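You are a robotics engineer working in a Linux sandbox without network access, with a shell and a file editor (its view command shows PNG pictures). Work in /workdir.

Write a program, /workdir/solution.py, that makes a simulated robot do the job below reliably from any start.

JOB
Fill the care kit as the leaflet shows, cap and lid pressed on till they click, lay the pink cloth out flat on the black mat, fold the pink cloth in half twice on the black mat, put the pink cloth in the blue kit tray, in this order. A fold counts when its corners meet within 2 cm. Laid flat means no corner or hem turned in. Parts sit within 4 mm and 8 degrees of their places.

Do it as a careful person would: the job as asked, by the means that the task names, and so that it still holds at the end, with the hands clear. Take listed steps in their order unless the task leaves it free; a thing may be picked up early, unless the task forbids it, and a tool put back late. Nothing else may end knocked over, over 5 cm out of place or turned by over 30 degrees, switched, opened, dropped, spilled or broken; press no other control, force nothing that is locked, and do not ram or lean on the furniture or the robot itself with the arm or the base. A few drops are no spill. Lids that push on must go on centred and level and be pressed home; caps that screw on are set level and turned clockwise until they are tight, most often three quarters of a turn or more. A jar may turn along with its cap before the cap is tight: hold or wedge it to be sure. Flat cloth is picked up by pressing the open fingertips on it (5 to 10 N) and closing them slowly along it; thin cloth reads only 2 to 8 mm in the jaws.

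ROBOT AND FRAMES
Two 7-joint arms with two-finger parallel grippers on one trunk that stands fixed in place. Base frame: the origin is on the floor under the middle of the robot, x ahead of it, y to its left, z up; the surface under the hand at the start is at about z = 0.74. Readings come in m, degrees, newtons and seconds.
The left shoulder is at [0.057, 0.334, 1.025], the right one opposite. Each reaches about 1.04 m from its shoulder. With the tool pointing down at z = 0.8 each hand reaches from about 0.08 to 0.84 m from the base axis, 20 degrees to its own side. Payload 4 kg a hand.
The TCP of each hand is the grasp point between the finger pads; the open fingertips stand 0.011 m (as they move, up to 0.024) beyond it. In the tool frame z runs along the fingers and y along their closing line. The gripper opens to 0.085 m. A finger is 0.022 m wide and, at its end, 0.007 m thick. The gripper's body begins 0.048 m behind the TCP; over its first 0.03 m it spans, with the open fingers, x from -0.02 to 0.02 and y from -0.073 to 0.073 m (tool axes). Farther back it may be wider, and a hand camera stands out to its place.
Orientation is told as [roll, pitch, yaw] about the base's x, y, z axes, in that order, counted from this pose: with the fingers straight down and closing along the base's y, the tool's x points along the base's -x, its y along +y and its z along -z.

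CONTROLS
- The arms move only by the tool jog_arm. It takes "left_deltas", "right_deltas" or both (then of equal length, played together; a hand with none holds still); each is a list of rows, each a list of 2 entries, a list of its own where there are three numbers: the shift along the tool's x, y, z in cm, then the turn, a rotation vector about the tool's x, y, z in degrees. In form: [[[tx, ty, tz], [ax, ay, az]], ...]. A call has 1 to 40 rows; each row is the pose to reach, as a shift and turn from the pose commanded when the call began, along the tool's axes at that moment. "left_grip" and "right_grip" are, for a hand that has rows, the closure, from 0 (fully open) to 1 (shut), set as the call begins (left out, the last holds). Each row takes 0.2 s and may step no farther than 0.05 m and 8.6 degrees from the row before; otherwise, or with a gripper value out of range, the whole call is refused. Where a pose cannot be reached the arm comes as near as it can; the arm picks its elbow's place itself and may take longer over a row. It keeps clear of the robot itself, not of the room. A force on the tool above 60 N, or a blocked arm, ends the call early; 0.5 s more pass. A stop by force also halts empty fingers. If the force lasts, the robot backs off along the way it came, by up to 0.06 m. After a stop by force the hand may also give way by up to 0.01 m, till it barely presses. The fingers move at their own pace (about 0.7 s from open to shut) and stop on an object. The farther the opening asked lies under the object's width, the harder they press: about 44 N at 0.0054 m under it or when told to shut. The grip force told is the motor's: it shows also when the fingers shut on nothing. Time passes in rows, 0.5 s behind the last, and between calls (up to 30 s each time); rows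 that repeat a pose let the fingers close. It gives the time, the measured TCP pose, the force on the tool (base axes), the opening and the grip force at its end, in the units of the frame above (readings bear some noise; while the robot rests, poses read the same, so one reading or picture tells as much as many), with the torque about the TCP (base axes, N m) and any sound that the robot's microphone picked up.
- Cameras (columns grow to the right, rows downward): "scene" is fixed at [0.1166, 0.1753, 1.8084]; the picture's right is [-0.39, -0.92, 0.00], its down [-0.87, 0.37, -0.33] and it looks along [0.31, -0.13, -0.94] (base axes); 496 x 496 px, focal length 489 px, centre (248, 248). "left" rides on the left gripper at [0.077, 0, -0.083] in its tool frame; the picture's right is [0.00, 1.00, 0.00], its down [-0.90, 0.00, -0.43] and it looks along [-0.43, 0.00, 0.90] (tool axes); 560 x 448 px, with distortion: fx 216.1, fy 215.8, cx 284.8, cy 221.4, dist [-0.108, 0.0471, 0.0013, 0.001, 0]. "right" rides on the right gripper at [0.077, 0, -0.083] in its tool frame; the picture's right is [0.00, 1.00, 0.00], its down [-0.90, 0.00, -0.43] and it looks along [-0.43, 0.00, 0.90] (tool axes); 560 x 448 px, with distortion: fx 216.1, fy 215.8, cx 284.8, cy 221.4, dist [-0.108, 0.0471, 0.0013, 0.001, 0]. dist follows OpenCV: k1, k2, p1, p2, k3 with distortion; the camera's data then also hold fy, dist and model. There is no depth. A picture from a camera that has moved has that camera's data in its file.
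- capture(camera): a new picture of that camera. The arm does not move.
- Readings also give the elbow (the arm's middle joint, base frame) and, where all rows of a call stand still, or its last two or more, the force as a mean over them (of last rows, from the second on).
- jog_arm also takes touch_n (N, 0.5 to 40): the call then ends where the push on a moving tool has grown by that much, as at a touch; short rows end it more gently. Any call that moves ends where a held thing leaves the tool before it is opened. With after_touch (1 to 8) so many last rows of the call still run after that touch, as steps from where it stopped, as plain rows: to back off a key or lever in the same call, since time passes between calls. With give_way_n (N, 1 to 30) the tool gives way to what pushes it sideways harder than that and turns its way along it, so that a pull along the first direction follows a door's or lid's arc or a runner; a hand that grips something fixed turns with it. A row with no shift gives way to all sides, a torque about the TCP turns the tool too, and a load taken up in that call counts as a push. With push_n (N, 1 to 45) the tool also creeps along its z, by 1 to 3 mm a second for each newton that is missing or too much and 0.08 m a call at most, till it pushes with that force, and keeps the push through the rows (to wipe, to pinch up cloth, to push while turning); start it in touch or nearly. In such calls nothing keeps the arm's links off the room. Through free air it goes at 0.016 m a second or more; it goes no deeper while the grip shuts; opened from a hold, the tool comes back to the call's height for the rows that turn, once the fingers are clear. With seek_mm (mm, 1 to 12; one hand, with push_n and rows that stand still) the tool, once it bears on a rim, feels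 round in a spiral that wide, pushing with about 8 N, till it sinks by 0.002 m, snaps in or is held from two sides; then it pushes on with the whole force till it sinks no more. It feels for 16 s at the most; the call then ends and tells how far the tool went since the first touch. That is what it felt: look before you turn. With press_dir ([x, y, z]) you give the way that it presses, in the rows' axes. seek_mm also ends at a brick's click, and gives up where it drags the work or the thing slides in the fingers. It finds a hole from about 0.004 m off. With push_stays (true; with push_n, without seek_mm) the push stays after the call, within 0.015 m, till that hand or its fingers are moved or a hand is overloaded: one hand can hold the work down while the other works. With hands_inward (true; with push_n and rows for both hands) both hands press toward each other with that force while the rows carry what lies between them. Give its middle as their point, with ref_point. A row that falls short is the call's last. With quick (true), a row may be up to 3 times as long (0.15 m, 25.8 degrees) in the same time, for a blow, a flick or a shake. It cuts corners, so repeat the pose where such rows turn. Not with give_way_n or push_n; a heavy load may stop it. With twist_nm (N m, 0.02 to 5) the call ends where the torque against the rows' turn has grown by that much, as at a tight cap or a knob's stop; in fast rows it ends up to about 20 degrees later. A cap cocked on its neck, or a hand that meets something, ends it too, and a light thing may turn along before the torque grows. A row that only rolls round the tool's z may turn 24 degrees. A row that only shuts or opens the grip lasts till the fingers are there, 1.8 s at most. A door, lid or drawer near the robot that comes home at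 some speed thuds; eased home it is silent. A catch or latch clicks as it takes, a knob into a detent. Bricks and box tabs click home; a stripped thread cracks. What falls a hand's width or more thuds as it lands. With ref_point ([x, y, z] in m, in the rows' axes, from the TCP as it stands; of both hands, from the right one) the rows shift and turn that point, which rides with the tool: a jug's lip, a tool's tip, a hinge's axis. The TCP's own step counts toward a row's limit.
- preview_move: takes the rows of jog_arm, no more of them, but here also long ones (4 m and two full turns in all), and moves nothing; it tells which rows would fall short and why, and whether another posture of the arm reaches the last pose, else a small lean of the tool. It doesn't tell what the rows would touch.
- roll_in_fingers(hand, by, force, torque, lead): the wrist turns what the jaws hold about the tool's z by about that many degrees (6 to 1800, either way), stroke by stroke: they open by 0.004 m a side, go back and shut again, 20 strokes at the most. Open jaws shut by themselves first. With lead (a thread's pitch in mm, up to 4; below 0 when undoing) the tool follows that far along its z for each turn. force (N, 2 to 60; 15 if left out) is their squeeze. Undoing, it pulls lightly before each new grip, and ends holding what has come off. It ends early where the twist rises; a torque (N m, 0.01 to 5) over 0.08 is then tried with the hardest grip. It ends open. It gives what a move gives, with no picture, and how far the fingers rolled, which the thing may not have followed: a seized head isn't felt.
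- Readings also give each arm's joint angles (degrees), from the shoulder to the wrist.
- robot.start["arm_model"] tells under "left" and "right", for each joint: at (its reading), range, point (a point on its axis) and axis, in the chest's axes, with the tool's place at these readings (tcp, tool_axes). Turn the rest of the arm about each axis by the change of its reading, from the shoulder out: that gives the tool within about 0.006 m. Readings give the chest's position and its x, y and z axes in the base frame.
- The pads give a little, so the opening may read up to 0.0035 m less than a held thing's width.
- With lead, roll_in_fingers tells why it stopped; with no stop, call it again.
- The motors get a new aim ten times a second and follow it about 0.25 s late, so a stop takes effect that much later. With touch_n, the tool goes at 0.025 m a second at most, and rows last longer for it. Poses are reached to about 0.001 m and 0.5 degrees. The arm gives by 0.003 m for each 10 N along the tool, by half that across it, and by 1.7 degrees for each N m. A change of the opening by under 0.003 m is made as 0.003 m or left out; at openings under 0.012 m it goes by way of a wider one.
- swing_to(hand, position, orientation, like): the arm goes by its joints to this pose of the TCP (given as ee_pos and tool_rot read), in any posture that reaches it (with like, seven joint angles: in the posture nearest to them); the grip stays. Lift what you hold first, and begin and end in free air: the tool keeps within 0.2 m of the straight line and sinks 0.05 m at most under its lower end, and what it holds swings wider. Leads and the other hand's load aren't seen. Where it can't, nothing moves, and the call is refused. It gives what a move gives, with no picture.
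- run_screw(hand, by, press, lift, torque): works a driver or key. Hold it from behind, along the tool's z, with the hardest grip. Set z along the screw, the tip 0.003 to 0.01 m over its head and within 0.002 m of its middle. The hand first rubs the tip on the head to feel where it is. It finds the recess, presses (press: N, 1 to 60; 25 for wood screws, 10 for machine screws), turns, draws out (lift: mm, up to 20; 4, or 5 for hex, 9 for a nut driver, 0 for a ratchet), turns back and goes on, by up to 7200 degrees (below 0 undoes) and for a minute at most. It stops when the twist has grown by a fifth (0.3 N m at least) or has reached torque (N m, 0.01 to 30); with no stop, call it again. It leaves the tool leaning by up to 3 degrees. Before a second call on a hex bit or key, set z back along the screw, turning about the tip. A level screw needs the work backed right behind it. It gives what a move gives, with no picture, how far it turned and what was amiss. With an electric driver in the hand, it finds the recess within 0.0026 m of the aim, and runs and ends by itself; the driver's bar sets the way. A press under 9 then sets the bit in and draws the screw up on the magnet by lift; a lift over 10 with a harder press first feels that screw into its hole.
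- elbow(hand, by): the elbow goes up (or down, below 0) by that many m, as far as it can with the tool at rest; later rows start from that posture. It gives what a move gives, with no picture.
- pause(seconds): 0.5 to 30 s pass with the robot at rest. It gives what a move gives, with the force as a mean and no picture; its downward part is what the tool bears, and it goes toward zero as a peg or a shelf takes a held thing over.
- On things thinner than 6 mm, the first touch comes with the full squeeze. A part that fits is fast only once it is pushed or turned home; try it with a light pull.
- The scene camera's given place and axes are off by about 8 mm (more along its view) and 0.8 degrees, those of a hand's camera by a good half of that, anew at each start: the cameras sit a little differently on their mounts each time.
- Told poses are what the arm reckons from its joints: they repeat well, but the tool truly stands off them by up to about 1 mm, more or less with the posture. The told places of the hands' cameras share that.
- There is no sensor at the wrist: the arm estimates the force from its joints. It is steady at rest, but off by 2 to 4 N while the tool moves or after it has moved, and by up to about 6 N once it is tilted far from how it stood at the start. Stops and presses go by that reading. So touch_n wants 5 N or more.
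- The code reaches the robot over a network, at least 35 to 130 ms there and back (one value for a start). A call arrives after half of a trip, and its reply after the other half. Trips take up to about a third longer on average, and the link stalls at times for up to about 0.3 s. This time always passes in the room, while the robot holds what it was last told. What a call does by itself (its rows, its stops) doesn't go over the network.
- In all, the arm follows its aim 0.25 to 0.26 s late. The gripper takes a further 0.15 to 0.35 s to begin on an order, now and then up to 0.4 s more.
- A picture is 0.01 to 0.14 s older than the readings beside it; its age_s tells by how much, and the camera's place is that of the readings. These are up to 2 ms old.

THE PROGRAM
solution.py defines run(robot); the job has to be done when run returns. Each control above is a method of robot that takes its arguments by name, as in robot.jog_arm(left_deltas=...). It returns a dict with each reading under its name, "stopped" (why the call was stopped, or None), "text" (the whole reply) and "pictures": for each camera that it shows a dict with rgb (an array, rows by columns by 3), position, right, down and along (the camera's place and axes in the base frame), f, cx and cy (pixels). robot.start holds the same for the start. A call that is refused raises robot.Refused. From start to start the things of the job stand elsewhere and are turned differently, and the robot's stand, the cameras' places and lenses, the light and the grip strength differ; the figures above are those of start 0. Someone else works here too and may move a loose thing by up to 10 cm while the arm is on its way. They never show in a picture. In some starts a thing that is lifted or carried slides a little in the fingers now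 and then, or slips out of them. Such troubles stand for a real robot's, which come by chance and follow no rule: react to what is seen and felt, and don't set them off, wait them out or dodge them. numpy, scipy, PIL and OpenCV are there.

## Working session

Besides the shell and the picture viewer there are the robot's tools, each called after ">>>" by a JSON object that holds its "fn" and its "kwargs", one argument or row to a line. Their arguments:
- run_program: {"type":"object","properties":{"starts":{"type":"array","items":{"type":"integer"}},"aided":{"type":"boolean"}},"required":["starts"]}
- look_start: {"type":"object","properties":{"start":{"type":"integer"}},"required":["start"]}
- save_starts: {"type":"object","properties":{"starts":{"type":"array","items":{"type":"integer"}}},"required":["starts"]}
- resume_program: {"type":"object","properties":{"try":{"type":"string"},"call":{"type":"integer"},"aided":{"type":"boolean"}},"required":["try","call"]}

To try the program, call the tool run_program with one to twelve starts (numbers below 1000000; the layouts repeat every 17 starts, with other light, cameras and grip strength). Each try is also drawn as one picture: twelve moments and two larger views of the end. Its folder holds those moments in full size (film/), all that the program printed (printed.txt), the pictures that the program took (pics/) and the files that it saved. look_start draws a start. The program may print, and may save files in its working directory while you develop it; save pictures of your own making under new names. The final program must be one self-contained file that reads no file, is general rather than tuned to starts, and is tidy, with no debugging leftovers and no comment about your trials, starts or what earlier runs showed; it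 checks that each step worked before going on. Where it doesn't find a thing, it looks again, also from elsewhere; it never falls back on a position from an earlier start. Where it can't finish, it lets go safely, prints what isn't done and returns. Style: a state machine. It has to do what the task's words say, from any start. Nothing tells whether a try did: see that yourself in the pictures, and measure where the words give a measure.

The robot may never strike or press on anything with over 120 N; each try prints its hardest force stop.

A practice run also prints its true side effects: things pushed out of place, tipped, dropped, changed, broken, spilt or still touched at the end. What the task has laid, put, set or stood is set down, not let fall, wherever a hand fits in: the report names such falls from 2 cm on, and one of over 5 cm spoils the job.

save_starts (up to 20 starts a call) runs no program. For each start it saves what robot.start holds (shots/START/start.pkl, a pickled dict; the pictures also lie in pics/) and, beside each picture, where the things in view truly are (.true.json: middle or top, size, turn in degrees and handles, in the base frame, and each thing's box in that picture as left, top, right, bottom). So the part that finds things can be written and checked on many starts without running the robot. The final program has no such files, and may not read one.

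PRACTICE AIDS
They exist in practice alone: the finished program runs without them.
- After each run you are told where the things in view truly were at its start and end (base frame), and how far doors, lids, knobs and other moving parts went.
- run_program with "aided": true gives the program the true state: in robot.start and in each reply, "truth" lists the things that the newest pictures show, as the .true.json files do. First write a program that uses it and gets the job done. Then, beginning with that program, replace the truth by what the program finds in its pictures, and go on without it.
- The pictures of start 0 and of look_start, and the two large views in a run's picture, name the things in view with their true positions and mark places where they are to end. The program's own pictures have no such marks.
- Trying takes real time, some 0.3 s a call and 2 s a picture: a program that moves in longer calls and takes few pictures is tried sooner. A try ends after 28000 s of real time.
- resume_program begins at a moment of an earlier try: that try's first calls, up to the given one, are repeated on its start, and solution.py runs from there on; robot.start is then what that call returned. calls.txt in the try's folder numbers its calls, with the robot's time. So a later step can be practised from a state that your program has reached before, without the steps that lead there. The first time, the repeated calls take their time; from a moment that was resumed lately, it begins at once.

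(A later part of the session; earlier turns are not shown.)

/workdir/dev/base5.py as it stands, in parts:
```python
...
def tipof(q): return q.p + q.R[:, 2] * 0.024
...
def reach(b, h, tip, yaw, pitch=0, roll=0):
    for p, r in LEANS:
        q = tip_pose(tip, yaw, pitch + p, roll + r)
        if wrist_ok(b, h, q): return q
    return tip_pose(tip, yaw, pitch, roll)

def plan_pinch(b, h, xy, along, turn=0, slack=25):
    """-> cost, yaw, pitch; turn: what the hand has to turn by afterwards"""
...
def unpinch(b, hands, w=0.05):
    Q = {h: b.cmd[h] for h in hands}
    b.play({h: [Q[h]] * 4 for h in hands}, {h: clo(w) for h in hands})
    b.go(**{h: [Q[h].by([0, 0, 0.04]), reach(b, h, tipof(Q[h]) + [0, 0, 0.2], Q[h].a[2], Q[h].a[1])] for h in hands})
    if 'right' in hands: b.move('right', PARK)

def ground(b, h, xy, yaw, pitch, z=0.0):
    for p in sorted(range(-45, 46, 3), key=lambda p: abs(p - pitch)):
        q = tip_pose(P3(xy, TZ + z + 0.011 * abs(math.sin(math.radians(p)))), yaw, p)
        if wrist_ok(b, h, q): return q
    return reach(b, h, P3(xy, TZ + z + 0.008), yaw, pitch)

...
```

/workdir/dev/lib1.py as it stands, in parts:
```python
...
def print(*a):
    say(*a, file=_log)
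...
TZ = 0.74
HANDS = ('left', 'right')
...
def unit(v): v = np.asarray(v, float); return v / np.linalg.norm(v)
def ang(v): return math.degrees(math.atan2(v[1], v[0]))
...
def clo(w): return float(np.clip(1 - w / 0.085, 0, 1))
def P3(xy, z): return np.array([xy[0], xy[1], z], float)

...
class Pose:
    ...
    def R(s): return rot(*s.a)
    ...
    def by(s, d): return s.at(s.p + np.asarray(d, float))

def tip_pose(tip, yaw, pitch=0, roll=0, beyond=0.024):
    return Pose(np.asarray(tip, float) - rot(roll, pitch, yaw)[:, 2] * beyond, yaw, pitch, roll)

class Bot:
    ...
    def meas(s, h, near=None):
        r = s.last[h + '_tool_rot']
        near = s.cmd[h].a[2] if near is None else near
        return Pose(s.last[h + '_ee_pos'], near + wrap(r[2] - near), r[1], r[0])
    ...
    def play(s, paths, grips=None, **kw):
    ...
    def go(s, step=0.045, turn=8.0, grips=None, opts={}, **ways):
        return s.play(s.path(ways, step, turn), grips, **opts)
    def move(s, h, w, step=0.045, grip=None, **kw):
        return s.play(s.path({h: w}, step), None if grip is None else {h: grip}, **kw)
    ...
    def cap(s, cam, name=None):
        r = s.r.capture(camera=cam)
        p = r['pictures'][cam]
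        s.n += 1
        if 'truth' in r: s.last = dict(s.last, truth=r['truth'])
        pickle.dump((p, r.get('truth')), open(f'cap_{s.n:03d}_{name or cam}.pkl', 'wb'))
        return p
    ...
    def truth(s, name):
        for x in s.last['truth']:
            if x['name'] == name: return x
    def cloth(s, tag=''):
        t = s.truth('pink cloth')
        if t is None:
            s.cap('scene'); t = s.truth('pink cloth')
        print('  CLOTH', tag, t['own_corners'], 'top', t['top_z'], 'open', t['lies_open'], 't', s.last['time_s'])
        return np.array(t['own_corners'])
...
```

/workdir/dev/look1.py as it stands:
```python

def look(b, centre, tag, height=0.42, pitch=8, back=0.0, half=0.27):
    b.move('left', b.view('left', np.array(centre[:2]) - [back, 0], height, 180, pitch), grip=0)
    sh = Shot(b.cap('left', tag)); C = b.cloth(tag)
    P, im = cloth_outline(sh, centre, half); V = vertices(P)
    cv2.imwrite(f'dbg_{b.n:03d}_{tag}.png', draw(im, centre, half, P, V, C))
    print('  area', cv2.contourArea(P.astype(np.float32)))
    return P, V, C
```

View /workdir/v/m.png

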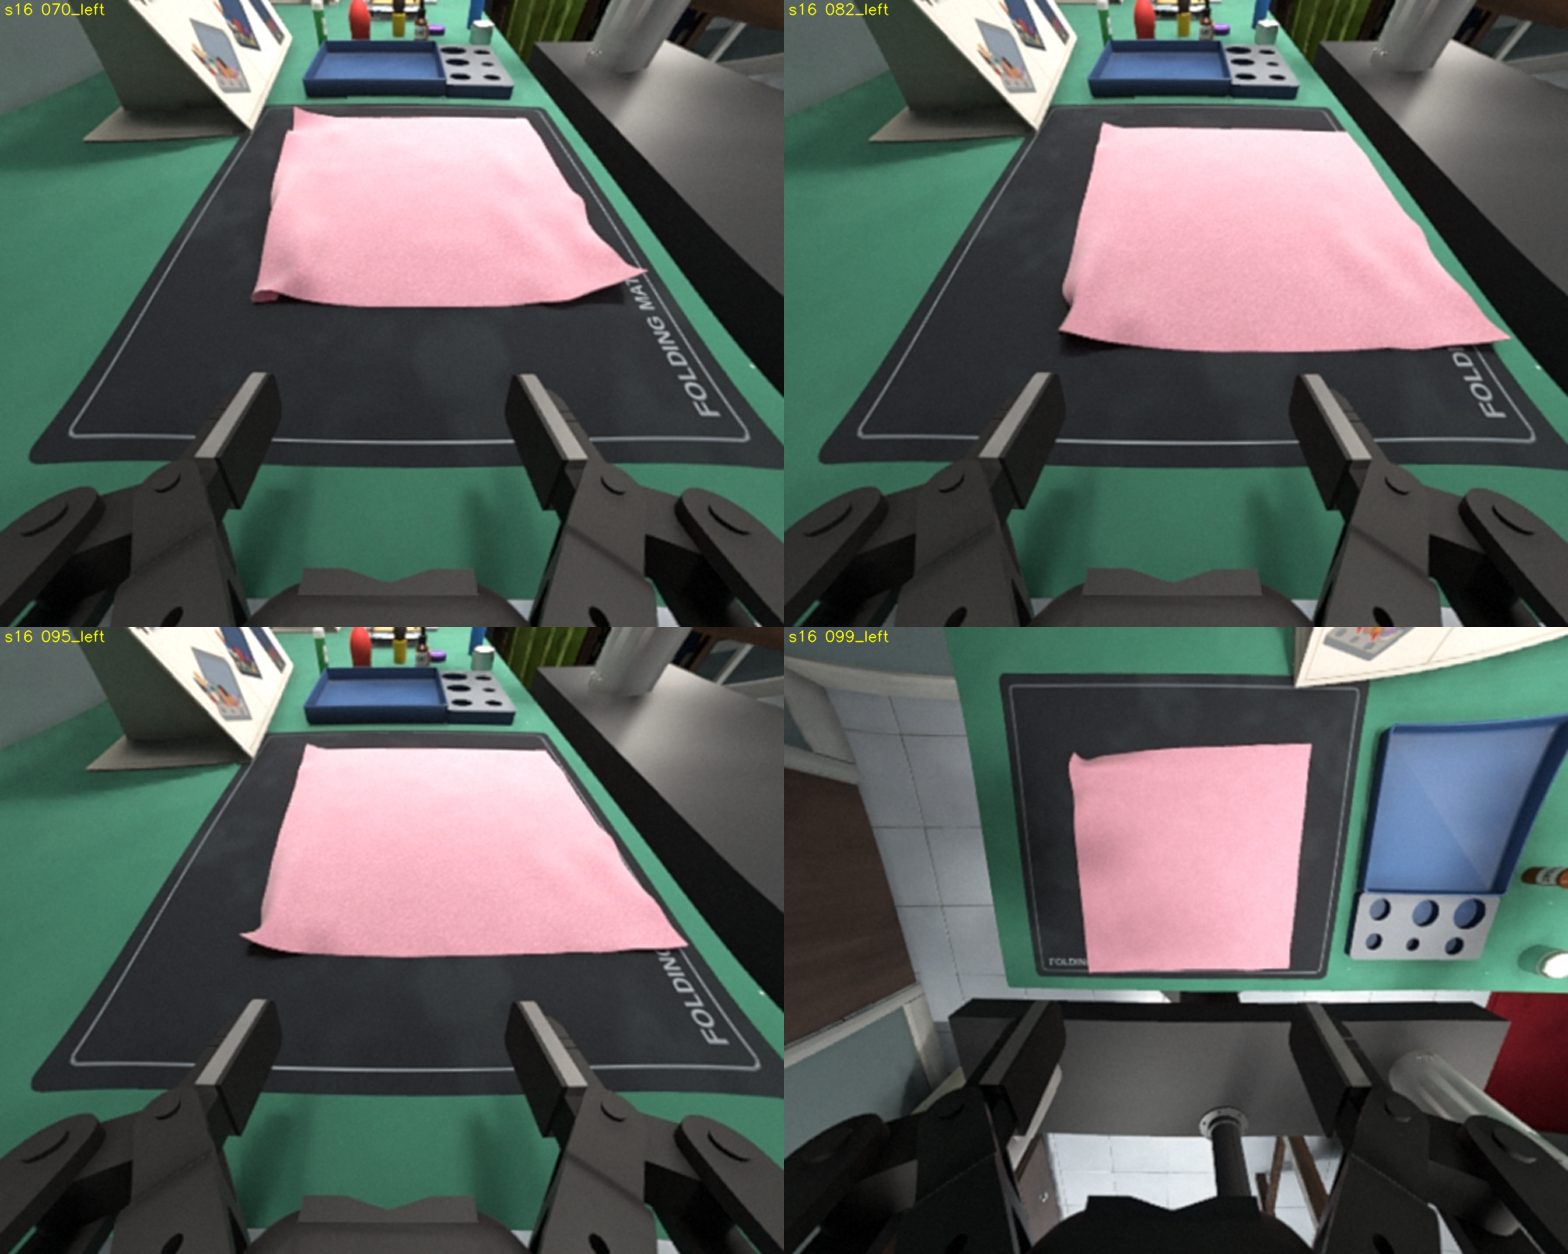

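```bash
cd /workdir; tail -3 runs/011_start16/calls.txt
cat > dev/exp7.py <<'E'

def slide(b, h, a, c, force=3, yaw=180):
    qa = ground(b, h, a, yaw, 0); qc = ground(b, h, c, yaw, qa.a[1])
    b.move(h, [reach(b, h, P3(a, TZ + 0.06), yaw), qa.by([0, 0, 0.001])], grip=1)
    b.move(h, qc.by([0, 0, 0.001]), step=0.008, push_n=force, press_dir=(qa.R.T @ [0, 0, -1.0]).tolist())
    b.move(h, reach(b, h, P3(c, TZ + 0.06), yaw))

def test(b, h, k, j, w, e, inset=0.015, push=7):
    C = b.cloth(); c = C[k]
    u = unit(C[(k + j) % 4] - c)[:2]; n = unit(C[(k - j) % 4] - c)[:2]
    xy = c[:2] + u * inset + n * (e + w / 2)
    _, yaw, pitch = plan_pinch(b, h, xy, ang(n) + 90, slack=0)
    q = tip_pose(P3(xy, TZ + 0.011 * abs(math.sin(math.radians(pitch)))), yaw, pitch)
    b.move(h, [reach(b, h, P3(xy, TZ + 0.05), yaw, pitch), q.by([0, 0, 0.03]), q.by([0, 0, 0.003])], grip=clo(w))
    d = (q.R.T @ [0, 0, -1.0]).tolist()
    b.play({h: [b.cmd[h]] * 3}, push_n=push, press_dir=d); z0 = tipof(b.meas(h))[2]; f0 = b.last[h + '_force'][2]
    b.play({h: [b.cmd[h]] * 4}, {h: 1.0}, push_n=push, press_dir=d)
    b.move(h, q.by([0, 0, 0.03]), grip=1.0, step=0.015)
    T = b.truth('pink cloth'); C = b.cloth(); t = tipof(b.meas(h))
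    rel = lambda p: np.round([(p - t)[:2] @ u * 1000, (p - t)[:2] @ n * 1000, (p - t)[2] * 1000])
    msg = f"TEST c{k} z0={(c[2]-TZ)*1000:.0f} w={w} e={e} F={push} pitch={pitch} zt={(z0-TZ)*1000:.1f} f0={f0} -> w={b.last[h+'_gripper_width']} gf={b.last[h+'_gripper_force']} tip={rel(C[k])} top={(T['top_z']-t[2])*1000:.0f}"
    b.move(h, q.by([0, 0, 0.003]), step=0.015)
    b.play({h: [b.cmd[h]] * 2}, {h: clo(w + 0.01)})
    b.move(h, reach(b, h, P3(xy, TZ + 0.06), yaw, pitch))
    C = b.cloth(); t = P3(c, TZ)
    print(msg, 'after', rel(C[k]))

def run(robot):
    b = Bot(robot)
    b.cap('scene'); C = b.cloth()
    slide(b, 'left', [0.50, 0.07], [0.56, 0.07])
    for w, e in ((0.04, 0.005), (0.02, -0.005), (0.03, -0.010), (0.025, 0.003), (0.04, -0.01), (0.015, 0.003), (0.06, -0.03)):
        for k, j in ((0, -1), (1, 1), (2, -1), (3, 1)):
            test(b, 'left', k, j, w, e)
    look(b, np.array([0.432, 0.08, 0.74]), 'top')
E
cat dev/lib1.py dev/vis1.py dev/look1.py dev/base5.py dev/exp7.py > solution.py
```

```text
73 169.5 s jog_arm
74 172.5 s jog_arm
75 172.6 s capture
```

>>> {"fn": "resume_program", "kwargs": {
  "try": "runs/011_start16",
  "call": 75,
  "aided": true
}}

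```text
start 16: the program ran to its end; ended at 515 s after 202 calls; force stops 0; side effects: none; picture: runs/012_start16/film.png
truly, at the start (base frame, m): blue mist bottle middle [0.272, -0.573, 0.784], turned 11.0 degrees; red dust blower middle [0.515, -0.448, 0.784], turned 177.0 degrees; silver polish tin middle [0.275, -0.458, 0.755], turned -63.0 degrees; brown dropper bottle middle [0.399, -0.407, 0.774], turned 155.0 degrees; green swab tube middle [0.582, -0.399, 0.773], turned -68.0 degrees; yellow port brush middle [0.44, -0.506, 0.77], turned -65.0 degrees; orange pump cap middle [0.391, -0.458, 0.754], turned -70.0 degrees; purple tin lid middle [0.362, -0.528, 0.745], turned 7.0 degrees; pink cloth middle [0.716, 0.1, 0.761], its own corners [[0.788, 0.025, 0.748], [0.738, 0.111, 0.743], [0.696, 0.21, 0.741], [0.672, 0.021, 0.742]], 29% lying open; black mat top [0.432, 0.08, 0.74], turned -90.0 degrees; kit case top [0.472, -0.26, 0.744], turned -90.0 degrees; blue kit tray middle [0.425, -0.26, 0.752], turned -90.0 degrees; pocketed middle frame middle [0.447, -0.675, 0.756], turned -90.0 degrees; care kit leaflet middle [0.731, -0.249, 0.873], turned -84.0 degrees; wide parts rest middle [0.447, -0.725, 0.746], turned -90.0 degrees
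truly, at the end (base frame, m): blue mist bottle middle [0.272, -0.573, 0.784], turned 11.0 degrees; red dust blower middle [0.515, -0.448, 0.784], turned 177.0 degrees; silver polish tin middle [0.275, -0.458, 0.755], turned -63.0 degrees; brown dropper bottle middle [0.399, -0.407, 0.774], turned 155.0 degrees; green swab tube middle [0.582, -0.399, 0.773], turned -68.0 degrees; yellow port brush middle [0.44, -0.506, 0.77], turned -65.0 degrees; orange pump cap middle [0.391, -0.458, 0.754], turned -70.0 degrees; purple tin lid middle [0.362, -0.528, 0.745], turned 7.0 degrees; pink cloth middle [0.485, 0.074, 0.741], its own corners [[0.322, -0.054, 0.741], [0.611, -0.088, 0.755], [0.648, 0.202, 0.741], [0.359, 0.232, 0.742]], 100% lying open; black mat top [0.432, 0.08, 0.74], turned -90.0 degrees; kit case top [0.472, -0.26, 0.744], turned -90.0 degrees; blue kit tray middle [0.425, -0.26, 0.752], turned -90.0 degrees; pocketed middle frame middle [0.447, -0.675, 0.756], turned -90.0 degrees; care kit leaflet middle [0.744, -0.252, 0.873], turned -87.0 degrees; wide parts rest middle [0.447, -0.725, 0.746], turned -90.0 degrees
```

```bash
cd /workdir; grep -E "TEST|!!" runs/012*/log.txt | tr -s ' '; tail -2 runs/012*/log.txt; python3 dev/mm.py 012 '-1:' 1 1.4
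```

```text
TEST c0 z0=1 w=0.04 e=0.005 F=7 pitch=0 zt=-0.3 f0=3.2 -> w=0.0 gf=26.7 tip=[-16. -20. -27.] top=-11 after [-1. 2. 1.]
TEST c1 z0=8 w=0.04 e=0.005 F=7 pitch=0 zt=-0.6 f0=7.9 -> w=0.0 gf=25.6 tip=[-16. -29. -20.] top=-9 after [ 2. -3. 6.]
TEST c2 z0=2 w=0.04 e=0.005 F=7 pitch=0 zt=-0.5 f0=3.0 -> w=0.0024 gf=4.9 tip=[-18. -0. -0.] top=16 after [-3. 13. 1.]
TEST c3 z0=4 w=0.04 e=0.005 F=7 pitch=0 zt=-0.2 f0=7.2 -> w=0.0018 gf=31.9 tip=[ 9. -10. -17.] top=7 after [15. 15. 1.]
TEST c0 z0=1 w=0.02 e=-0.005 F=7 pitch=0 zt=1.2 f0=8.2 -> w=0.0 gf=23.7 tip=[-14. -10. -26.] top=-4 after [0. 4. 1.]
TEST c1 z0=5 w=0.02 e=-0.005 F=7 pitch=0 zt=1.1 f0=7.0 -> w=0.0 gf=25.6 tip=[-17. -7. -20.] top=-2 after [1. 3. 7.]
TEST c2 z0=1 w=0.02 e=-0.005 F=7 pitch=0 zt=1.1 f0=6.8 -> w=0.0021 gf=32.2 tip=[-14. -0. -1.] top=15 after [-1. -6. 3.]
TEST c3 z0=1 w=0.02 e=-0.005 F=7 pitch=0 zt=1.2 f0=7.5 -> w=0.0 gf=25.8 tip=[-13. -6. -26.] top=-9 after [-1. -3. 1.]
TEST c0 z0=1 w=0.03 e=-0.01 F=7 pitch=0 zt=0.6 f0=7.4 -> w=0.0 gf=24.9 tip=[-16. -9. -26.] top=-9 after [-0. 10. 1.]
TEST c1 z0=8 w=0.03 e=-0.01 F=7 pitch=0 zt=0.3 f0=6.6 -> w=0.0018 gf=31.5 tip=[-14. 0. 11.] top=11 after [-5. 1. 8.]
TEST c2 z0=2 w=0.03 e=-0.01 F=7 pitch=0 zt=0.4 f0=6.0 -> w=0.0021 gf=31.4 tip=[-12. -0. -0.] top=16 after [ 1. -7. 4.]
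TEST c3 z0=1 w=0.03 e=-0.01 F=7 pitch=0 zt=0.6 f0=6.1 -> w=0.0018 gf=31.5 tip=[-7. 0. 7.] top=15 after [-5. 1. 1.]
TEST c0 z0=1 w=0.025 e=0.003 F=7 pitch=0 zt=0.9 f0=5.9 -> w=0.0003 gf=0.0 tip=[-17. -17. -26.] top=-9 after [-2. 2. 1.]
TEST c1 z0=8 w=0.025 e=0.003 F=7 pitch=0 zt=0.8 f0=6.4 -> w=0.0 gf=23.1 tip=[-16. -19. -20.] top=-8 after [ 0. -5. 5.]
TEST c2 z0=2 w=0.025 e=0.003 F=7 pitch=0 zt=0.8 f0=7.4 -> w=0.0021 gf=31.5 tip=[-13. -0. -1.] top=13 after [-7. 7. 1.]
TEST c3 z0=1 w=0.025 e=0.003 F=7 pitch=0 zt=1.0 f0=7.7 -> w=0.0 gf=0.0 tip=[-18. -19. -27.] top=-13 after [-10. 2. 1.]
TEST c0 z0=1 w=0.04 e=-0.01 F=7 pitch=0 zt=-0.8 f0=7.5 -> w=0.0 gf=23.9 tip=[-15. -11. -25.] top=-10 after [-1. 18. 1.]
TEST c1 z0=5 w=0.04 e=-0.01 F=7 pitch=0 zt=1.8 f0=5.0 -> w=0.0018 gf=31.6 tip=[-8. 0. 19.] top=19 after [ 1. 18. 13.]
TEST c2 z0=1 w=0.04 e=-0.01 F=7 pitch=0 zt=-0.6 f0=7.5 -> w=0.0021 gf=31.4 tip=[-14. -0. -1.] top=16 after [-5. 6. 1.]
TEST c3 z0=1 w=0.04 e=-0.01 F=7 pitch=0 zt=-0.5 f0=6.3 -> w=0.0018 gf=32.1 tip=[-12. 0. 1.] top=3 after [-7. -4. 4.]
TEST c0 z0=1 w=0.015 e=0.003 F=7 pitch=0 zt=1.3 f0=6.0 -> w=0.0 gf=25.3 tip=[-17. -11. -27.] top=-12 after [-1. 5. 1.]
TEST c1 z0=12 w=0.015 e=0.003 F=7 pitch=0 zt=1.3 f0=6.3 -> w=0.0 gf=16.5 tip=[-15. -14. -17.] top=-11 after [-2. 1. 10.]
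TEST c2 z0=1 w=0.015 e=0.003 F=7 pitch=0 zt=1.2 f0=6.4 -> w=0.0 gf=17.7 tip=[-16. -17. -27.] top=-18 after [ -0. -15. 1.]
TEST c3 z0=4 w=0.015 e=0.003 F=7 pitch=0 zt=1.5 f0=6.5 -> w=0.0003 gf=0.0 tip=[-14. -11. -25.] top=-17 after [-3. -1. 2.]
TEST c0 z0=1 w=0.06 e=-0.03 F=7 pitch=0 zt=-3.4 f0=1.8 -> w=0.0 gf=25.5 tip=[-15. -12. -26.] top=-17 after [ 1. -12. 1.]
TEST c1 z0=10 w=0.06 e=-0.03 F=7 pitch=0 zt=1.7 f0=4.4 -> w=0.0018 gf=31.7 tip=[-14. -0. 10.] top=10 after [ -1. -13. 15.]
TEST c2 z0=1 w=0.06 e=-0.03 F=7 pitch=0 zt=-4.4 f0=6.5 -> w=0.0 gf=23.7 tip=[-12. -15. -25.] top=-11 after [-0. -2. 1.]
TEST c3 z0=1 w=0.06 e=-0.03 F=7 pitch=0 zt=-2.8 f0=1.6 -> w=0.0 gf=25.8 tip=[-10. -8. -25.] top=-12 after [ 5. -8. 2.]
  CLOTH top [[0.322, -0.054, 0.741], [0.611, -0.088, 0.755], [0.648, 0.202, 0.741], [0.359, 0.232, 0.742]] top 0.755 open 1.0 t 515.1
  area 0.09063292072193482
```

```bash
cd /workdir; cat > dev/exp7.py <<'E'

def slide(b, h, a, c, force=3, yaw=180):
    qa = ground(b, h, a, yaw, 0); qc = ground(b, h, c, yaw, qa.a[1])
    b.move(h, [reach(b, h, P3(a, TZ + 0.06), yaw), qa.by([0, 0, 0.001])], grip=1)
    b.move(h, qc.by([0, 0, 0.001]), step=0.008, push_n=force, press_dir=(qa.R.T @ [0, 0, -1.0]).tolist())
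    b.move(h, reach(b, h, P3(c, TZ + 0.06), yaw))
def ext(w): return 0.0245 - 0.0135 * (w / 0.085) ** 3

def test(b, h, k, j, w, e, inset=0.015, push=7, steps=1, pitch=0):
    C = b.cloth(); c = C[k]
    u = unit(C[(k + j) % 4] - c)[:2]; n = unit(C[(k - j) % 4] - c)[:2]
    xy = c[:2] + u * inset + n * (e + w / 2)
    _, yaw, p = plan_pinch(b, h, xy, ang(n) + 90, slack=0)
    pitch = pitch or p
    low = 0.011 * abs(math.sin(math.radians(pitch)))
    q = tip_pose(P3(xy, TZ + low), yaw, pitch)
    b.move(h, [q.by([0, 0, 0.03]), tip_pose(P3(xy, TZ + low + 0.001), yaw, pitch, beyond=ext(w))], grip=clo(w))
    d = (q.R.T @ [0, 0, -1.0]).tolist()
    b.play({h: [b.cmd[h]] * 3}, push_n=push, press_dir=d); z0 = tipof(b.meas(h))[2]; f0 = b.last[h + '_force'][2]
    for i in range(1, steps):
        b.play({h: [b.cmd[h]] * 1}, {h: clo(w + (0.008 - w) * i / steps)}, push_n=push, press_dir=d)
    b.play({h: [b.cmd[h]] * 4}, {h: 1.0}, push_n=push, press_dir=d); f1 = b.last[h + '_force'][2]
    T = b.truth('pink cloth'); C = b.cloth(); t = tipof(b.meas(h))
    rel = lambda p: np.round([(p - t)[:2] @ u * 1000, (p - t)[:2] @ n * 1000, (p - t)[2] * 1000])
    msg = f"TEST c{k} in={inset} w={w} e={e} F={push} st={steps} pitch={pitch} zt={(z0-TZ)*1000:.1f} f={f0},{f1} -> w={b.last[h+'_gripper_width']} gf={b.last[h+'_gripper_force']} tip={rel(C[k])} top={(T['top_z']-t[2])*1000:.0f}"
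    b.play({h: [q.by([0, 0, 0.001])] * 3 + [q.by([0, 0, 0.03])]}, {h: clo(w)})
    C = b.cloth(); t = P3(c, TZ)
    print(msg, 'after', rel(C[k]))

def run(robot):
    b = Bot(robot)
    b.cap('scene'); C = b.cloth()
    slide(b, 'left', [0.45, 0.10], [0.48, 0.13])
    V = [dict(w=0.06, e=0.005), dict(w=0.084, e=0.005), dict(w=0.04, e=0.005, push=15), dict(w=0.04, e=0.005, steps=6), dict(w=0.04, e=-0.01, steps=6),
         dict(w=0.04, e=0.005, pitch=20), dict(w=0.04, e=0.005, push=4), dict(w=0.04, e=0.005)]
    for i, v in enumerate(V):
        test(b, 'left', 0, -1, **v)
        test(b, 'left', 0, 1, inset=0.05 + 0.02 * i, **v)
        test(b, 'left', 3, -1, inset=0.06 + 0.025 * i, **v)
    look(b, np.array([0.432, 0.08, 0.74]), 'top')
E
cat dev/lib1.py dev/vis1.py dev/look1.py dev/base5.py dev/exp7.py > solution.py
```

```text
(no output)
```

>>> {"fn": "resume_program", "kwargs": {
  "try": "runs/011_start16",
  "call": 75,
  "aided": true
}}

```text
start 16: the program ran to its end; ended at 462 s after 132 calls; force stops 1, the hardest at 60 N; side effects: none; picture: runs/013_start16/film.png
truly, at the start (base frame, m): blue mist bottle middle [0.272, -0.573, 0.784], turned 11.0 degrees; red dust blower middle [0.515, -0.448, 0.784], turned 177.0 degrees; silver polish tin middle [0.275, -0.458, 0.755], turned -63.0 degrees; brown dropper bottle middle [0.399, -0.407, 0.774], turned 155.0 degrees; green swab tube middle [0.582, -0.399, 0.773], turned -68.0 degrees; yellow port brush middle [0.44, -0.506, 0.77], turned -65.0 degrees; orange pump cap middle [0.391, -0.458, 0.754], turned -70.0 degrees; purple tin lid middle [0.362, -0.528, 0.745], turned 7.0 degrees; pink cloth middle [0.716, 0.1, 0.761], its own corners [[0.788, 0.025, 0.748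], [0.738, 0.111, 0.743], [0.696, 0.21, 0.741], [0.672, 0.021, 0.742]], 29% lying open; black mat top [0.432, 0.08, 0.74], turned -90.0 degrees; kit case top [0.472, -0.26, 0.744], turned -90.0 degrees; blue kit tray middle [0.425, -0.26, 0.752], turned -90.0 degrees; pocketed middle frame middle [0.447, -0.675, 0.756], turned -90.0 degrees; care kit leaflet middle [0.731, -0.249, 0.873], turned -84.0 degrees; wide parts rest middle [0.447, -0.725, 0.746], turned -90.0 degrees
truly, at the end (base frame, m): blue mist bottle middle [0.272, -0.573, 0.784], turned 11.0 degrees; red dust blower middle [0.515, -0.448, 0.784], turned 177.0 degrees; silver polish tin middle [0.275, -0.458, 0.755], turned -63.0 degrees; brown dropper bottle middle [0.399, -0.407, 0.774], turned 155.0 degrees; green swab tube middle [0.582, -0.399, 0.773], turned -68.0 degrees; yellow port brush middle [0.44, -0.506, 0.77], turned -65.0 degrees; orange pump cap middle [0.391, -0.458, 0.754], turned -70.0 degrees; purple tin lid middle [0.362, -0.528, 0.745], turned 7.0 degrees; pink cloth middle [0.371, 0.016, 0.744], its own corners [[0.275, -0.107, 0.741], [0.464, -0.12, 0.741], [0.518, 0.119, 0.741], [0.237, 0.155, 0.741]], 77% lying open; black mat top [0.432, 0.08, 0.74], turned -90.0 degrees; kit case top [0.472, -0.26, 0.744], turned -90.0 degrees; blue kit tray middle [0.425, -0.26, 0.752], turned -90.0 degrees; pocketed middle frame middle [0.447, -0.675, 0.756], turned -90.0 degrees; care kit leaflet middle [0.731, -0.249, 0.873], turned -84.0 degrees; wide parts rest middle [0.447, -0.725, 0.746], turned -90.0 degrees
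```

```bash
cd /workdir; grep -E "TEST|!!" runs/013*/log.txt | tr -s ' '; tail -2 runs/013*/log.txt
```

```text
TEST c0 in=0.015 w=0.06 e=0.005 F=7 st=1 pitch=0 zt=-4.4 f=7.3,7.0 -> w=0.0021 gf=31.6 tip=[-15. -15. -1.] top=17 after [ 0. -3. 1.]
TEST c0 in=0.05 w=0.06 e=0.005 F=7 st=1 pitch=0 zt=-4.2 f=7.2,6.9 -> w=0.0056 gf=3.4 tip=[-36. -32. 10.] top=18 after [-3. -3. 1.]
TEST c3 in=0.06 w=0.06 e=0.005 F=7 st=1 pitch=0 zt=-4.1 f=4.2,7.2 -> w=0.0028 gf=7.8 tip=[-38. -29. 11.] top=32 after [15. -8. 1.]
TEST c0 in=0.015 w=0.084 e=0.005 F=7 st=1 pitch=0 zt=-11.7 f=6.8,7.1 -> w=0.0032 gf=5.1 tip=[-19. -2. -1.] top=24 after [-3. 23. 2.]
TEST c0 in=0.07 w=0.084 e=0.005 F=7 st=1 pitch=0 zt=-11.5 f=8.7,6.3 -> w=0.0038 gf=5.4 tip=[-79. -65. -0.] top=36 after [-14. -26. 1.]
TEST c3 in=0.08499999999999999 w=0.084 e=0.005 F=7 st=1 pitch=0 zt=-12.8 f=5.9,13.4 -> w=0.0063 gf=14.4 tip=[-64. -60. 0.] top=35 after [ 22. -11. 1.]
TEST c0 in=0.015 w=0.04 e=0.005 F=15 st=1 pitch=0 zt=-0.6 f=14.5,15.2 -> w=0.0024 gf=7.1 tip=[-52. -21. 3.] top=32 after [-37. -12. 7.]
TEST c0 in=0.09 w=0.04 e=0.005 F=15 st=1 pitch=0 zt=-0.7 f=14.3,15.9 -> w=0.0 gf=19.9 tip=[-87. -39. -0.] top=27 after [ 7. -7. 1.]
TEST c3 in=0.11 w=0.04 e=0.005 F=15 st=1 pitch=0 zt=-0.6 f=16.1,14.7 -> w=0.0035 gf=4.2 tip=[-115. -33. -0.] top=30 after [-1. 0. 1.]
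TEST c0 in=0.015 w=0.04 e=0.005 F=7 st=6 pitch=0 zt=-0.8 f=8.6,6.3 -> w=0.0021 gf=31.7 tip=[-21. -0. -1.] top=31 after [-5. 6. 1.]
TEST c0 in=0.11 w=0.04 e=0.005 F=7 st=6 pitch=0 zt=-0.2 f=7.2,8.3 -> w=0.0 gf=25.6 tip=[-111. -27. -0.] top=33 after [-1. -5. 1.]
TEST c3 in=0.135 w=0.04 e=0.005 F=7 st=6 pitch=0 zt=-1.0 f=7.6,5.8 -> w=0.0021 gf=32.3 tip=[-137. -43. 0.] top=31 after [ 1. -2. 1.]
TEST c0 in=0.015 w=0.04 e=-0.01 F=7 st=6 pitch=0 zt=-1.6 f=7.2,8.4 -> w=0.0021 gf=32.1 tip=[-14. 0. 0.] top=34 after [ 1. 16. 1.]
TEST c0 in=0.13 w=0.04 e=-0.01 F=7 st=6 pitch=0 zt=0.2 f=6.9,6.7 -> w=0.0 gf=25.1 tip=[-133. 0. -1.] top=37 after [-1. -3. 1.]
TEST c3 in=0.16 w=0.04 e=-0.01 F=7 st=6 pitch=0 zt=-1.0 f=7.5,5.8 -> w=0.0018 gf=31.7 tip=[-163. -41. -0.] top=36 after [0. 0. 1.]
TEST c0 in=0.015 w=0.04 e=0.005 F=7 st=1 pitch=20 zt=3.2 f=6.4,6.8 -> w=0.0 gf=1.8 tip=[-12. -5. -5.] top=23 after [ 3. -1. 1.]
TEST c0 in=0.15000000000000002 w=0.04 e=0.005 F=7 st=1 pitch=20 zt=2.2 f=7.0,6.2 -> w=0.0024 gf=31.7 tip=[-138. -1. -3.] top=25 after [ 9. -3. 1.]
TEST c3 in=0.185 w=0.04 e=0.005 F=7 st=1 pitch=20 zt=2.8 f=5.5,8.0 -> w=0.0123 gf=29.5 tip=[-188. -64. -4.] top=22 after [ 1. -1. 1.]
TEST c0 in=0.015 w=0.04 e=0.005 F=4 st=1 pitch=0 zt=-0.1 f=3.9,1.1 -> w=0.0 gf=20.9 tip=[-9. -4. -1.] top=29 after [1. 4. 1.]
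TEST c0 in=0.16999999999999998 w=0.04 e=0.005 F=4 st=1 pitch=0 zt=-0.5 f=3.5,3.9 -> w=0.0024 gf=4.9 tip=[-160. 22. -0.] top=31 after [ 2. -0. 1.]
TEST c3 in=0.21000000000000002 w=0.04 e=0.005 F=4 st=1 pitch=0 zt=-0.5 f=4.3,3.7 -> w=0.0021 gf=11.5 tip=[-215. -79. -0.] top=42 after [1. 0. 1.]
TEST c0 in=0.015 w=0.04 e=0.005 F=7 st=1 pitch=0 zt=0.4 f=6.0,6.5 -> w=0.0 gf=26.0 tip=[ -6. -22. 0.] top=24 after [ 9. -19. 1.]
TEST c0 in=0.19 w=0.04 e=0.005 F=7 st=1 pitch=0 zt=-0.4 f=6.5,6.9 -> w=0.0024 gf=4.0 tip=[-184. 20. -0.] top=26 after [0. 0. 1.]
TEST c3 in=0.23500000000000001 w=0.04 e=0.005 F=7 st=1 pitch=0 zt=-0.5 f=7.2,7.6 -> w=0.0021 gf=32.1 tip=[-237. -71. -0.] top=26 after [ 4. -0. 1.]
  CLOTH top [[0.275, -0.107, 0.741], [0.464, -0.12, 0.741], [0.518, 0.119, 0.741], [0.237, 0.155, 0.741]] top 0.767 open 0.77 t 461.6
  area 0.06889841183154045
```

```bash
cd /workdir; grep -n -i "stop\|force" runs/013_start16/calls.txt | head -3; sed -n '104,112p' runs/013_start16/calls.txt; cat > dev/exp8.py <<'E'

def slide(b, h, a, c, force=3, yaw=180):
    qa = ground(b, h, a, yaw, 0); qc = ground(b, h, c, yaw, qa.a[1])
    b.move(h, [reach(b, h, P3(a, TZ + 0.06), yaw), qa.by([0, 0, 0.001])], grip=1)
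    b.move(h, qc.by([0, 0, 0.001]), step=0.008, push_n=force, press_dir=(qa.R.T @ [0, 0, -1.0]).tolist())
    b.move(h, reach(b, h, P3(c, TZ + 0.06), yaw))
def ext(w): return 0.0245 - 0.0135 * (w / 0.085) ** 3
def pinch(b, h, xy, yaw, pitch, w=0.06, push=7, steps=1):
    low = 0.011 * abs(math.sin(math.radians(pitch)))
    q = tip_pose(P3(xy, TZ + low), yaw, pitch)
    b.move(h, [reach(b, h, P3(xy, TZ + 0.12), yaw, pitch), q.by([0, 0, 0.03]), tip_pose(P3(xy, TZ + low + 0.001), yaw, pitch, beyond=ext(w))], grip=clo(w))
    d = (q.R.T @ [0, 0, -1.0]).tolist()
    b.play({h: [b.cmd[h]] * 3}, push_n=push, press_dir=d)
    for i in range(1, steps):
        b.play({h: [b.cmd[h]] * 1}, {h: clo(w + (0.008 - w) * i / steps)}, push_n=push, press_dir=d)
    b.play({h: [b.cmd[h]] * 5}, {h: 1.0}, push_n=push, press_dir=d)
    b.move(h, q.by([0, 0, 0.004]), grip=1.0, step=0.01)
    C = b.cloth('lift'); t = tipof(b.meas(h)); k = np.argmin(np.linalg.norm(C - t, axis=1))
    print('  HELD', h, k, np.round((C[k] - t) * 1000), b.last[h + '_gripper_width'], b.last[h + '_gripper_force'])
    return b.last[h + '_gripper_width'] > 0.0008
def side(b, tag):
    b.move('left', [reach(b, 'left', P3([0.48, 0.28], 0.95), 110, 30), tip_pose([0.48, 0.29, 0.78], 90, 62)], grip=0)
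    b.cap('left', tag)
    b.move('left', reach(b, 'left', P3([0.48, 0.28], 0.95), 110, 30))
def variant():
    f = '/workdir/dev/counter'; n = int(open(f).read()); open(f, 'w').write(str(n + 1)); return n
def gaps(C): return np.round([(C[0] - C[1]) * 1000, (C[3] - C[2]) * 1000]).tolist()

def run(robot):
    b = Bot(robot); T = variant(); print('variant', T)
    b.cap('scene'); C = b.cloth()
    w, e, steps = (0.05, -0.012, 5) if T == 2 else (0.06, 0.005, 1)
    S, E, Y = {}, {}, {}
    for h, k, g, o in (('left', 3, 2, 0), ('right', 0, 1, 3)):
        n = unit(C[g] - C[k])[:2]; u = unit(C[o] - C[k])[:2]
        if T == 1: a, c, back = e + w / 2, 0.018, 0.018
        else: a, c, back = 0.018, e + w / 2, e + w
        xy = C[k][:2] + u * a + n * c
        _, yaw, pitch = plan_pinch(b, h, xy, ang(u if T != 1 else n), slack=0)
        for _ in range(2):
            if pinch(b, h, xy, yaw, pitch, w, steps=steps): break
        S[h] = xy; E[h] = C[g][:2] + u * a - n * back; Y[h] = yaw
    W = [{h: (reach(b, h, P3(S[h] + (E[h] - S[h]) * t, TZ + z), Y[h]) if z > 0.02 else ground(b, h, S[h] + (E[h] - S[h]) * t, Y[h], 0, z)) for h in HANDS} for t, z in ((0.12, 0.05), (0.4, 0.10), (0.7, 0.09), (0.95, 0.04), (1, 0.008))]
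    b.go(**{h: [w_[h] for w_ in W] for h in HANDS}, step=0.02); C = b.cloth('down'); print('GAP held', gaps(C))
    b.cap('left', 'held')
    unpinch(b, HANDS, 0.05); C = b.cloth('free'); print('GAP free', gaps(C))
    side(b, 'side')
    look(b, np.array([0.432, 0.08, 0.74]), 'top')
E
echo 0 > dev/counter; cat dev/lib1.py dev/vis1.py dev/look1.py dev/base5.py dev/exp8.py > solution.py
```

```text
104 250.3 s jog_arm
105 251.5 s jog_arm
106 257.8 s jog_arm
107 259.8 s jog_arm
108 263.0 s jog_arm
109 264.3 s jog_arm
110 266.3 s jog_arm
111 267.7 s jog_arm
112 269.8 s jog_arm
```

>>> {"fn": "resume_program", "kwargs": {
  "try": "runs/011_start16",
  "call": 75,
  "aided": true
}}

```text
start 16: the program ran to its end; ended at 215 s after 19 calls; force stops 0; side effects: none; picture: runs/014_start16/film.png
truly, at the start (base frame, m): blue mist bottle middle [0.272, -0.573, 0.784], turned 11.0 degrees; red dust blower middle [0.515, -0.448, 0.784], turned 177.0 degrees; silver polish tin middle [0.275, -0.458, 0.755], turned -63.0 degrees; brown dropper bottle middle [0.399, -0.407, 0.774], turned 155.0 degrees; green swab tube middle [0.582, -0.399, 0.773], turned -68.0 degrees; yellow port brush middle [0.44, -0.506, 0.77], turned -65.0 degrees; orange pump cap middle [0.391, -0.458, 0.754], turned -70.0 degrees; purple tin lid middle [0.362, -0.528, 0.745], turned 7.0 degrees; pink cloth middle [0.716, 0.1, 0.761], its own corners [[0.788, 0.025, 0.748], [0.738, 0.111, 0.743], [0.696, 0.21, 0.741], [0.672, 0.021, 0.742]], 29% lying open; black mat top [0.432, 0.08, 0.74], turned -90.0 degrees; kit case top [0.472, -0.26, 0.744], turned -90.0 degrees; blue kit tray middle [0.425, -0.26, 0.752], turned -90.0 degrees; pocketed middle frame middle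 [0.447, -0.675, 0.756], turned -90.0 degrees; care kit leaflet middle [0.731, -0.249, 0.873], turned -84.0 degrees; wide parts rest middle [0.447, -0.725, 0.746], turned -90.0 degrees
truly, at the end (base frame, m): blue mist bottle middle [0.272, -0.573, 0.784], turned 11.0 degrees; red dust blower middle [0.515, -0.448, 0.784], turned 177.0 degrees; silver polish tin middle [0.275, -0.458, 0.755], turned -63.0 degrees; brown dropper bottle middle [0.399, -0.407, 0.774], turned 155.0 degrees; green swab tube middle [0.582, -0.399, 0.773], turned -68.0 degrees; yellow port brush middle [0.44, -0.506, 0.77], turned -65.0 degrees; orange pump cap middle [0.391, -0.458, 0.754], turned -70.0 degrees; purple tin lid middle [0.362, -0.528, 0.745], turned 7.0 degrees; pink cloth middle [0.457, 0.076, 0.744], its own corners [[0.441, -0.057, 0.743], [0.515, -0.076, 0.749], [0.518, 0.213, 0.747], [0.459, 0.214, 0.745]], 43% lying open; black mat top [0.432, 0.08, 0.74], turned -90.0 degrees; kit case top [0.472, -0.26, 0.744], turned -90.0 degrees; blue kit tray middle [0.425, -0.26, 0.752], turned -90.0 degrees; pocketed middle frame middle [0.447, -0.675, 0.756], turned -90.0 degrees; care kit leaflet middle [0.731, -0.249, 0.873], turned -84.0 degrees; wide parts rest middle [0.447, -0.725, 0.746], turned -90.0 degrees
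```

```bash
cd /workdir; cat dev/counter; cat runs/014*/log.txt | tr -s ' '; python3 dev/mm.py 014 '-3:' 3 1.1
```

```text
1variant 0
 CLOTH [[0.256, -0.079, 0.741], [0.552, -0.075, 0.749], [0.539, 0.212, 0.752], [0.248, 0.215, 0.745]] top 0.753 open 1.0 t 172.6
 CLOTH lift [[0.246, -0.063, 0.741], [0.543, -0.059, 0.749], [0.519, 0.23, 0.747], [0.266, 0.208, 0.741]] top 0.76 open 0.92 t 186.1
 HELD left 3 [-18. 11. -3.] 0.0021 31.6
 CLOTH lift [[0.258, -0.057, 0.741], [0.514, -0.075, 0.748], [0.518, 0.217, 0.748], [0.266, 0.209, 0.741]] top 0.759 open 0.86 t 197.8
 HELD right 0 [-33. 3. -2.] 0.0024 6.6
 CLOTH down [[0.448, -0.058, 0.745], [0.512, -0.076, 0.749], [0.518, 0.213, 0.748], [0.456, 0.205, 0.743]] top 0.763 open 0.43 t 201.6
GAP held [[-64.0, 18.0, -4.0], [-62.0, -8.0, -5.0]]
 CLOTH free [[0.441, -0.057, 0.743], [0.515, -0.076, 0.749], [0.518, 0.213, 0.747], [0.459, 0.214, 0.745]] top 0.77 open 0.43 t 207.9
GAP free [[-74.0, 19.0, -6.0], [-59.0, 1.0, -2.0]]
 CLOTH top [[0.441, -0.057, 0.743], [0.515, -0.076, 0.749], [0.518, 0.213, 0.747], [0.459, 0.214, 0.745]] top 0.77 open 0.43 t 215.1
 area 0.03907003979955456
```

View /workdir/v/m.png

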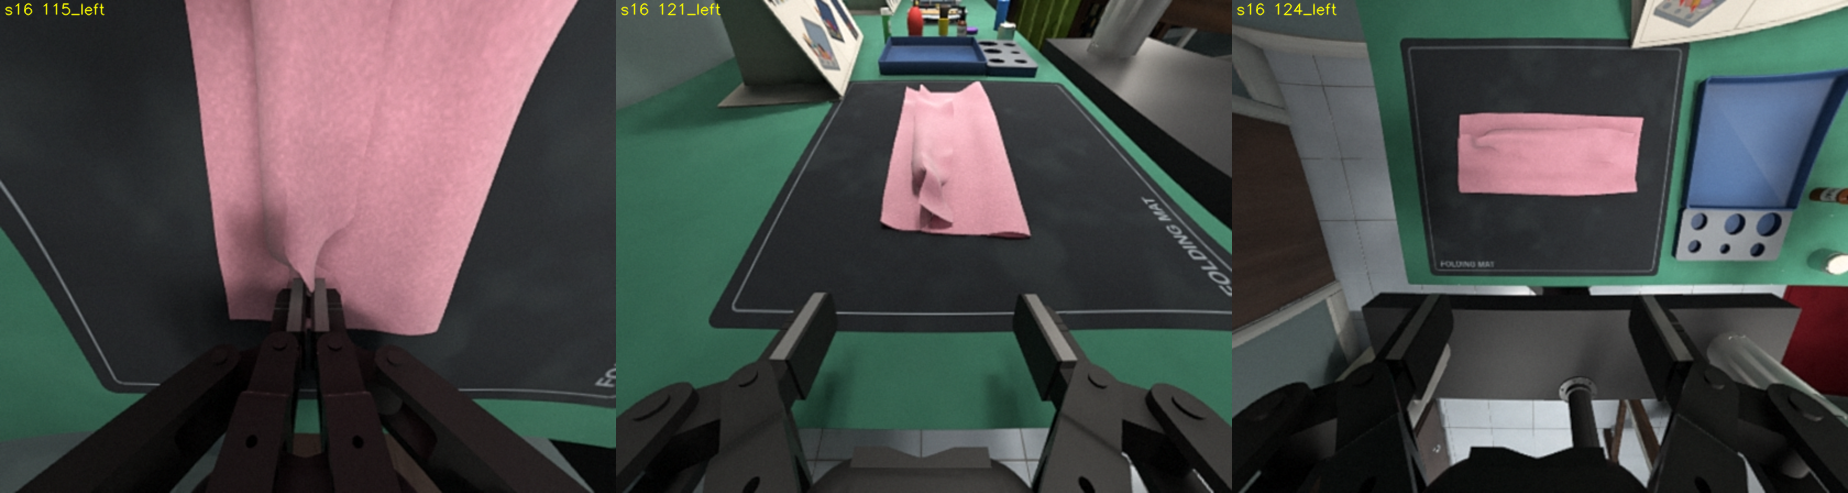

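```bash
cd /workdir; python3 - <<'E'
s=open('dev/exp8.py').read()
open('dev/base8.py','w').write(s[:s.index('def run(')])
E
cat > dev/exp8.py <<'E'
VAR = [dict(kind='across', w=0.035, e=-0.005, steps=5), dict(kind='bis', w=0.04, e=0.0, steps=5), dict(kind='along', w=0.04, e=-0.003, steps=5)]
def run(robot):
    b = Bot(robot); T = VAR[variant()]; print('variant', T)
    b.cap('scene'); C = b.cloth()
    w, e, steps = T['w'], T['e'], T['steps']
    S, E, Y = {}, {}, {}
    K = (('left', 3, 2, 0), ('right', 0, 1, 3))
    for h, k, g, o in K:
        for _ in range(3):
            C = b.cloth()
            n = unit(C[g] - C[k])[:2]; u = unit(C[o] - C[k])[:2]
            if T['kind'] == 'along': a, c, x = e + w / 2, 0.012, n
            elif T['kind'] == 'across': a, c, x = 0.014, e + w / 2, u
            else: a = c = (e + w / 2) * 0.707; x = u - n
            xy = C[k][:2] + u * a + n * c
            _, yaw, pitch = plan_pinch(b, h, xy, ang(x), slack=0)
            if pinch(b, h, xy, yaw, pitch, w, steps=steps): break
        S[h] = xy; Y[h] = yaw
    for h, k, g, o in K:
        a, back = dict(along=(0.03, 0.012), across=(0.014, 0.028), bis=(0.02, 0.02))[T['kind']]
        C = b.cloth(); n = unit(C[g] - C[k])[:2]; u = unit(C[o] - C[k])[:2]
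        E[h] = C[g][:2] + u * a - n * back
    W = [{h: (reach(b, h, P3(S[h] + (E[h] - S[h]) * t, TZ + z), Y[h]) if z > 0.02 else ground(b, h, S[h] + (E[h] - S[h]) * t, Y[h], 0, z)) for h in HANDS} for t, z in ((0.12, 0.05), (0.4, 0.10), (0.7, 0.09), (0.95, 0.04), (1, 0.008))]
    b.go(**{h: [w_[h] for w_ in W] for h in HANDS}, step=0.02); C = b.cloth('down'); print('GAP held', gaps(C))
    b.cap('left', 'held')
    unpinch(b, HANDS, 0.07); C = b.cloth('free'); print('GAP free', gaps(C))
    side(b, 'side')
    look(b, np.array([0.432, 0.08, 0.74]), 'top')
E
echo 0 > dev/counter; cat dev/lib1.py dev/vis1.py dev/look1.py dev/base5.py dev/base8.py dev/exp8.py > solution.py
```

```text
(no output)
```

>>> {"fn": "resume_program", "kwargs": {
  "try": "runs/011_start16",
  "call": 75,
  "aided": true
}}

```text
start 16: the program ran to its end; ended at 228 s after 27 calls; force stops 0; side effects: none; picture: runs/015_start16/film.png
truly, at the start (base frame, m): blue mist bottle middle [0.272, -0.573, 0.784], turned 11.0 degrees; red dust blower middle [0.515, -0.448, 0.784], turned 177.0 degrees; silver polish tin middle [0.275, -0.458, 0.755], turned -63.0 degrees; brown dropper bottle middle [0.399, -0.407, 0.774], turned 155.0 degrees; green swab tube middle [0.582, -0.399, 0.773], turned -68.0 degrees; yellow port brush middle [0.44, -0.506, 0.77], turned -65.0 degrees; orange pump cap middle [0.391, -0.458, 0.754], turned -70.0 degrees; purple tin lid middle [0.362, -0.528, 0.745], turned 7.0 degrees; pink cloth middle [0.716, 0.1, 0.761], its own corners [[0.788, 0.025, 0.748], [0.738, 0.111, 0.743], [0.696, 0.21, 0.741], [0.672, 0.021, 0.742]], 29% lying open; black mat top [0.432, 0.08, 0.74], turned -90.0 degrees; kit case top [0.472, -0.26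, 0.744], turned -90.0 degrees; blue kit tray middle [0.425, -0.26, 0.752], turned -90.0 degrees; pocketed middle frame middle [0.447, -0.675, 0.756], turned -90.0 degrees; care kit leaflet middle [0.731, -0.249, 0.873], turned -84.0 degrees; wide parts rest middle [0.447, -0.725, 0.746], turned -90.0 degrees
truly, at the end (base frame, m): blue mist bottle middle [0.272, -0.573, 0.784], turned 11.0 degrees; red dust blower middle [0.515, -0.448, 0.784], turned 177.0 degrees; silver polish tin middle [0.275, -0.458, 0.755], turned -63.0 degrees; brown dropper bottle middle [0.399, -0.407, 0.774], turned 155.0 degrees; green swab tube middle [0.582, -0.399, 0.773], turned -68.0 degrees; yellow port brush middle [0.44, -0.506, 0.77], turned -65.0 degrees; orange pump cap middle [0.391, -0.458, 0.754], turned -70.0 degrees; purple tin lid middle [0.362, -0.528, 0.745], turned 7.0 degrees; pink cloth middle [0.479, 0.073, 0.742], its own corners [[0.559, -0.058, 0.745], [0.56, -0.072, 0.745], [0.531, 0.219, 0.747], [0.536, 0.214, 0.759]], 51% lying open; black mat top [0.432, 0.08, 0.74], turned -90.0 degrees; kit case top [0.472, -0.26, 0.744], turned -90.0 degrees; blue kit tray middle [0.425, -0.26, 0.752], turned -90.0 degrees; pocketed middle frame middle [0.447, -0.675, 0.756], turned -90.0 degrees; care kit leaflet middle [0.731, -0.249, 0.873], turned -84.0 degrees
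```

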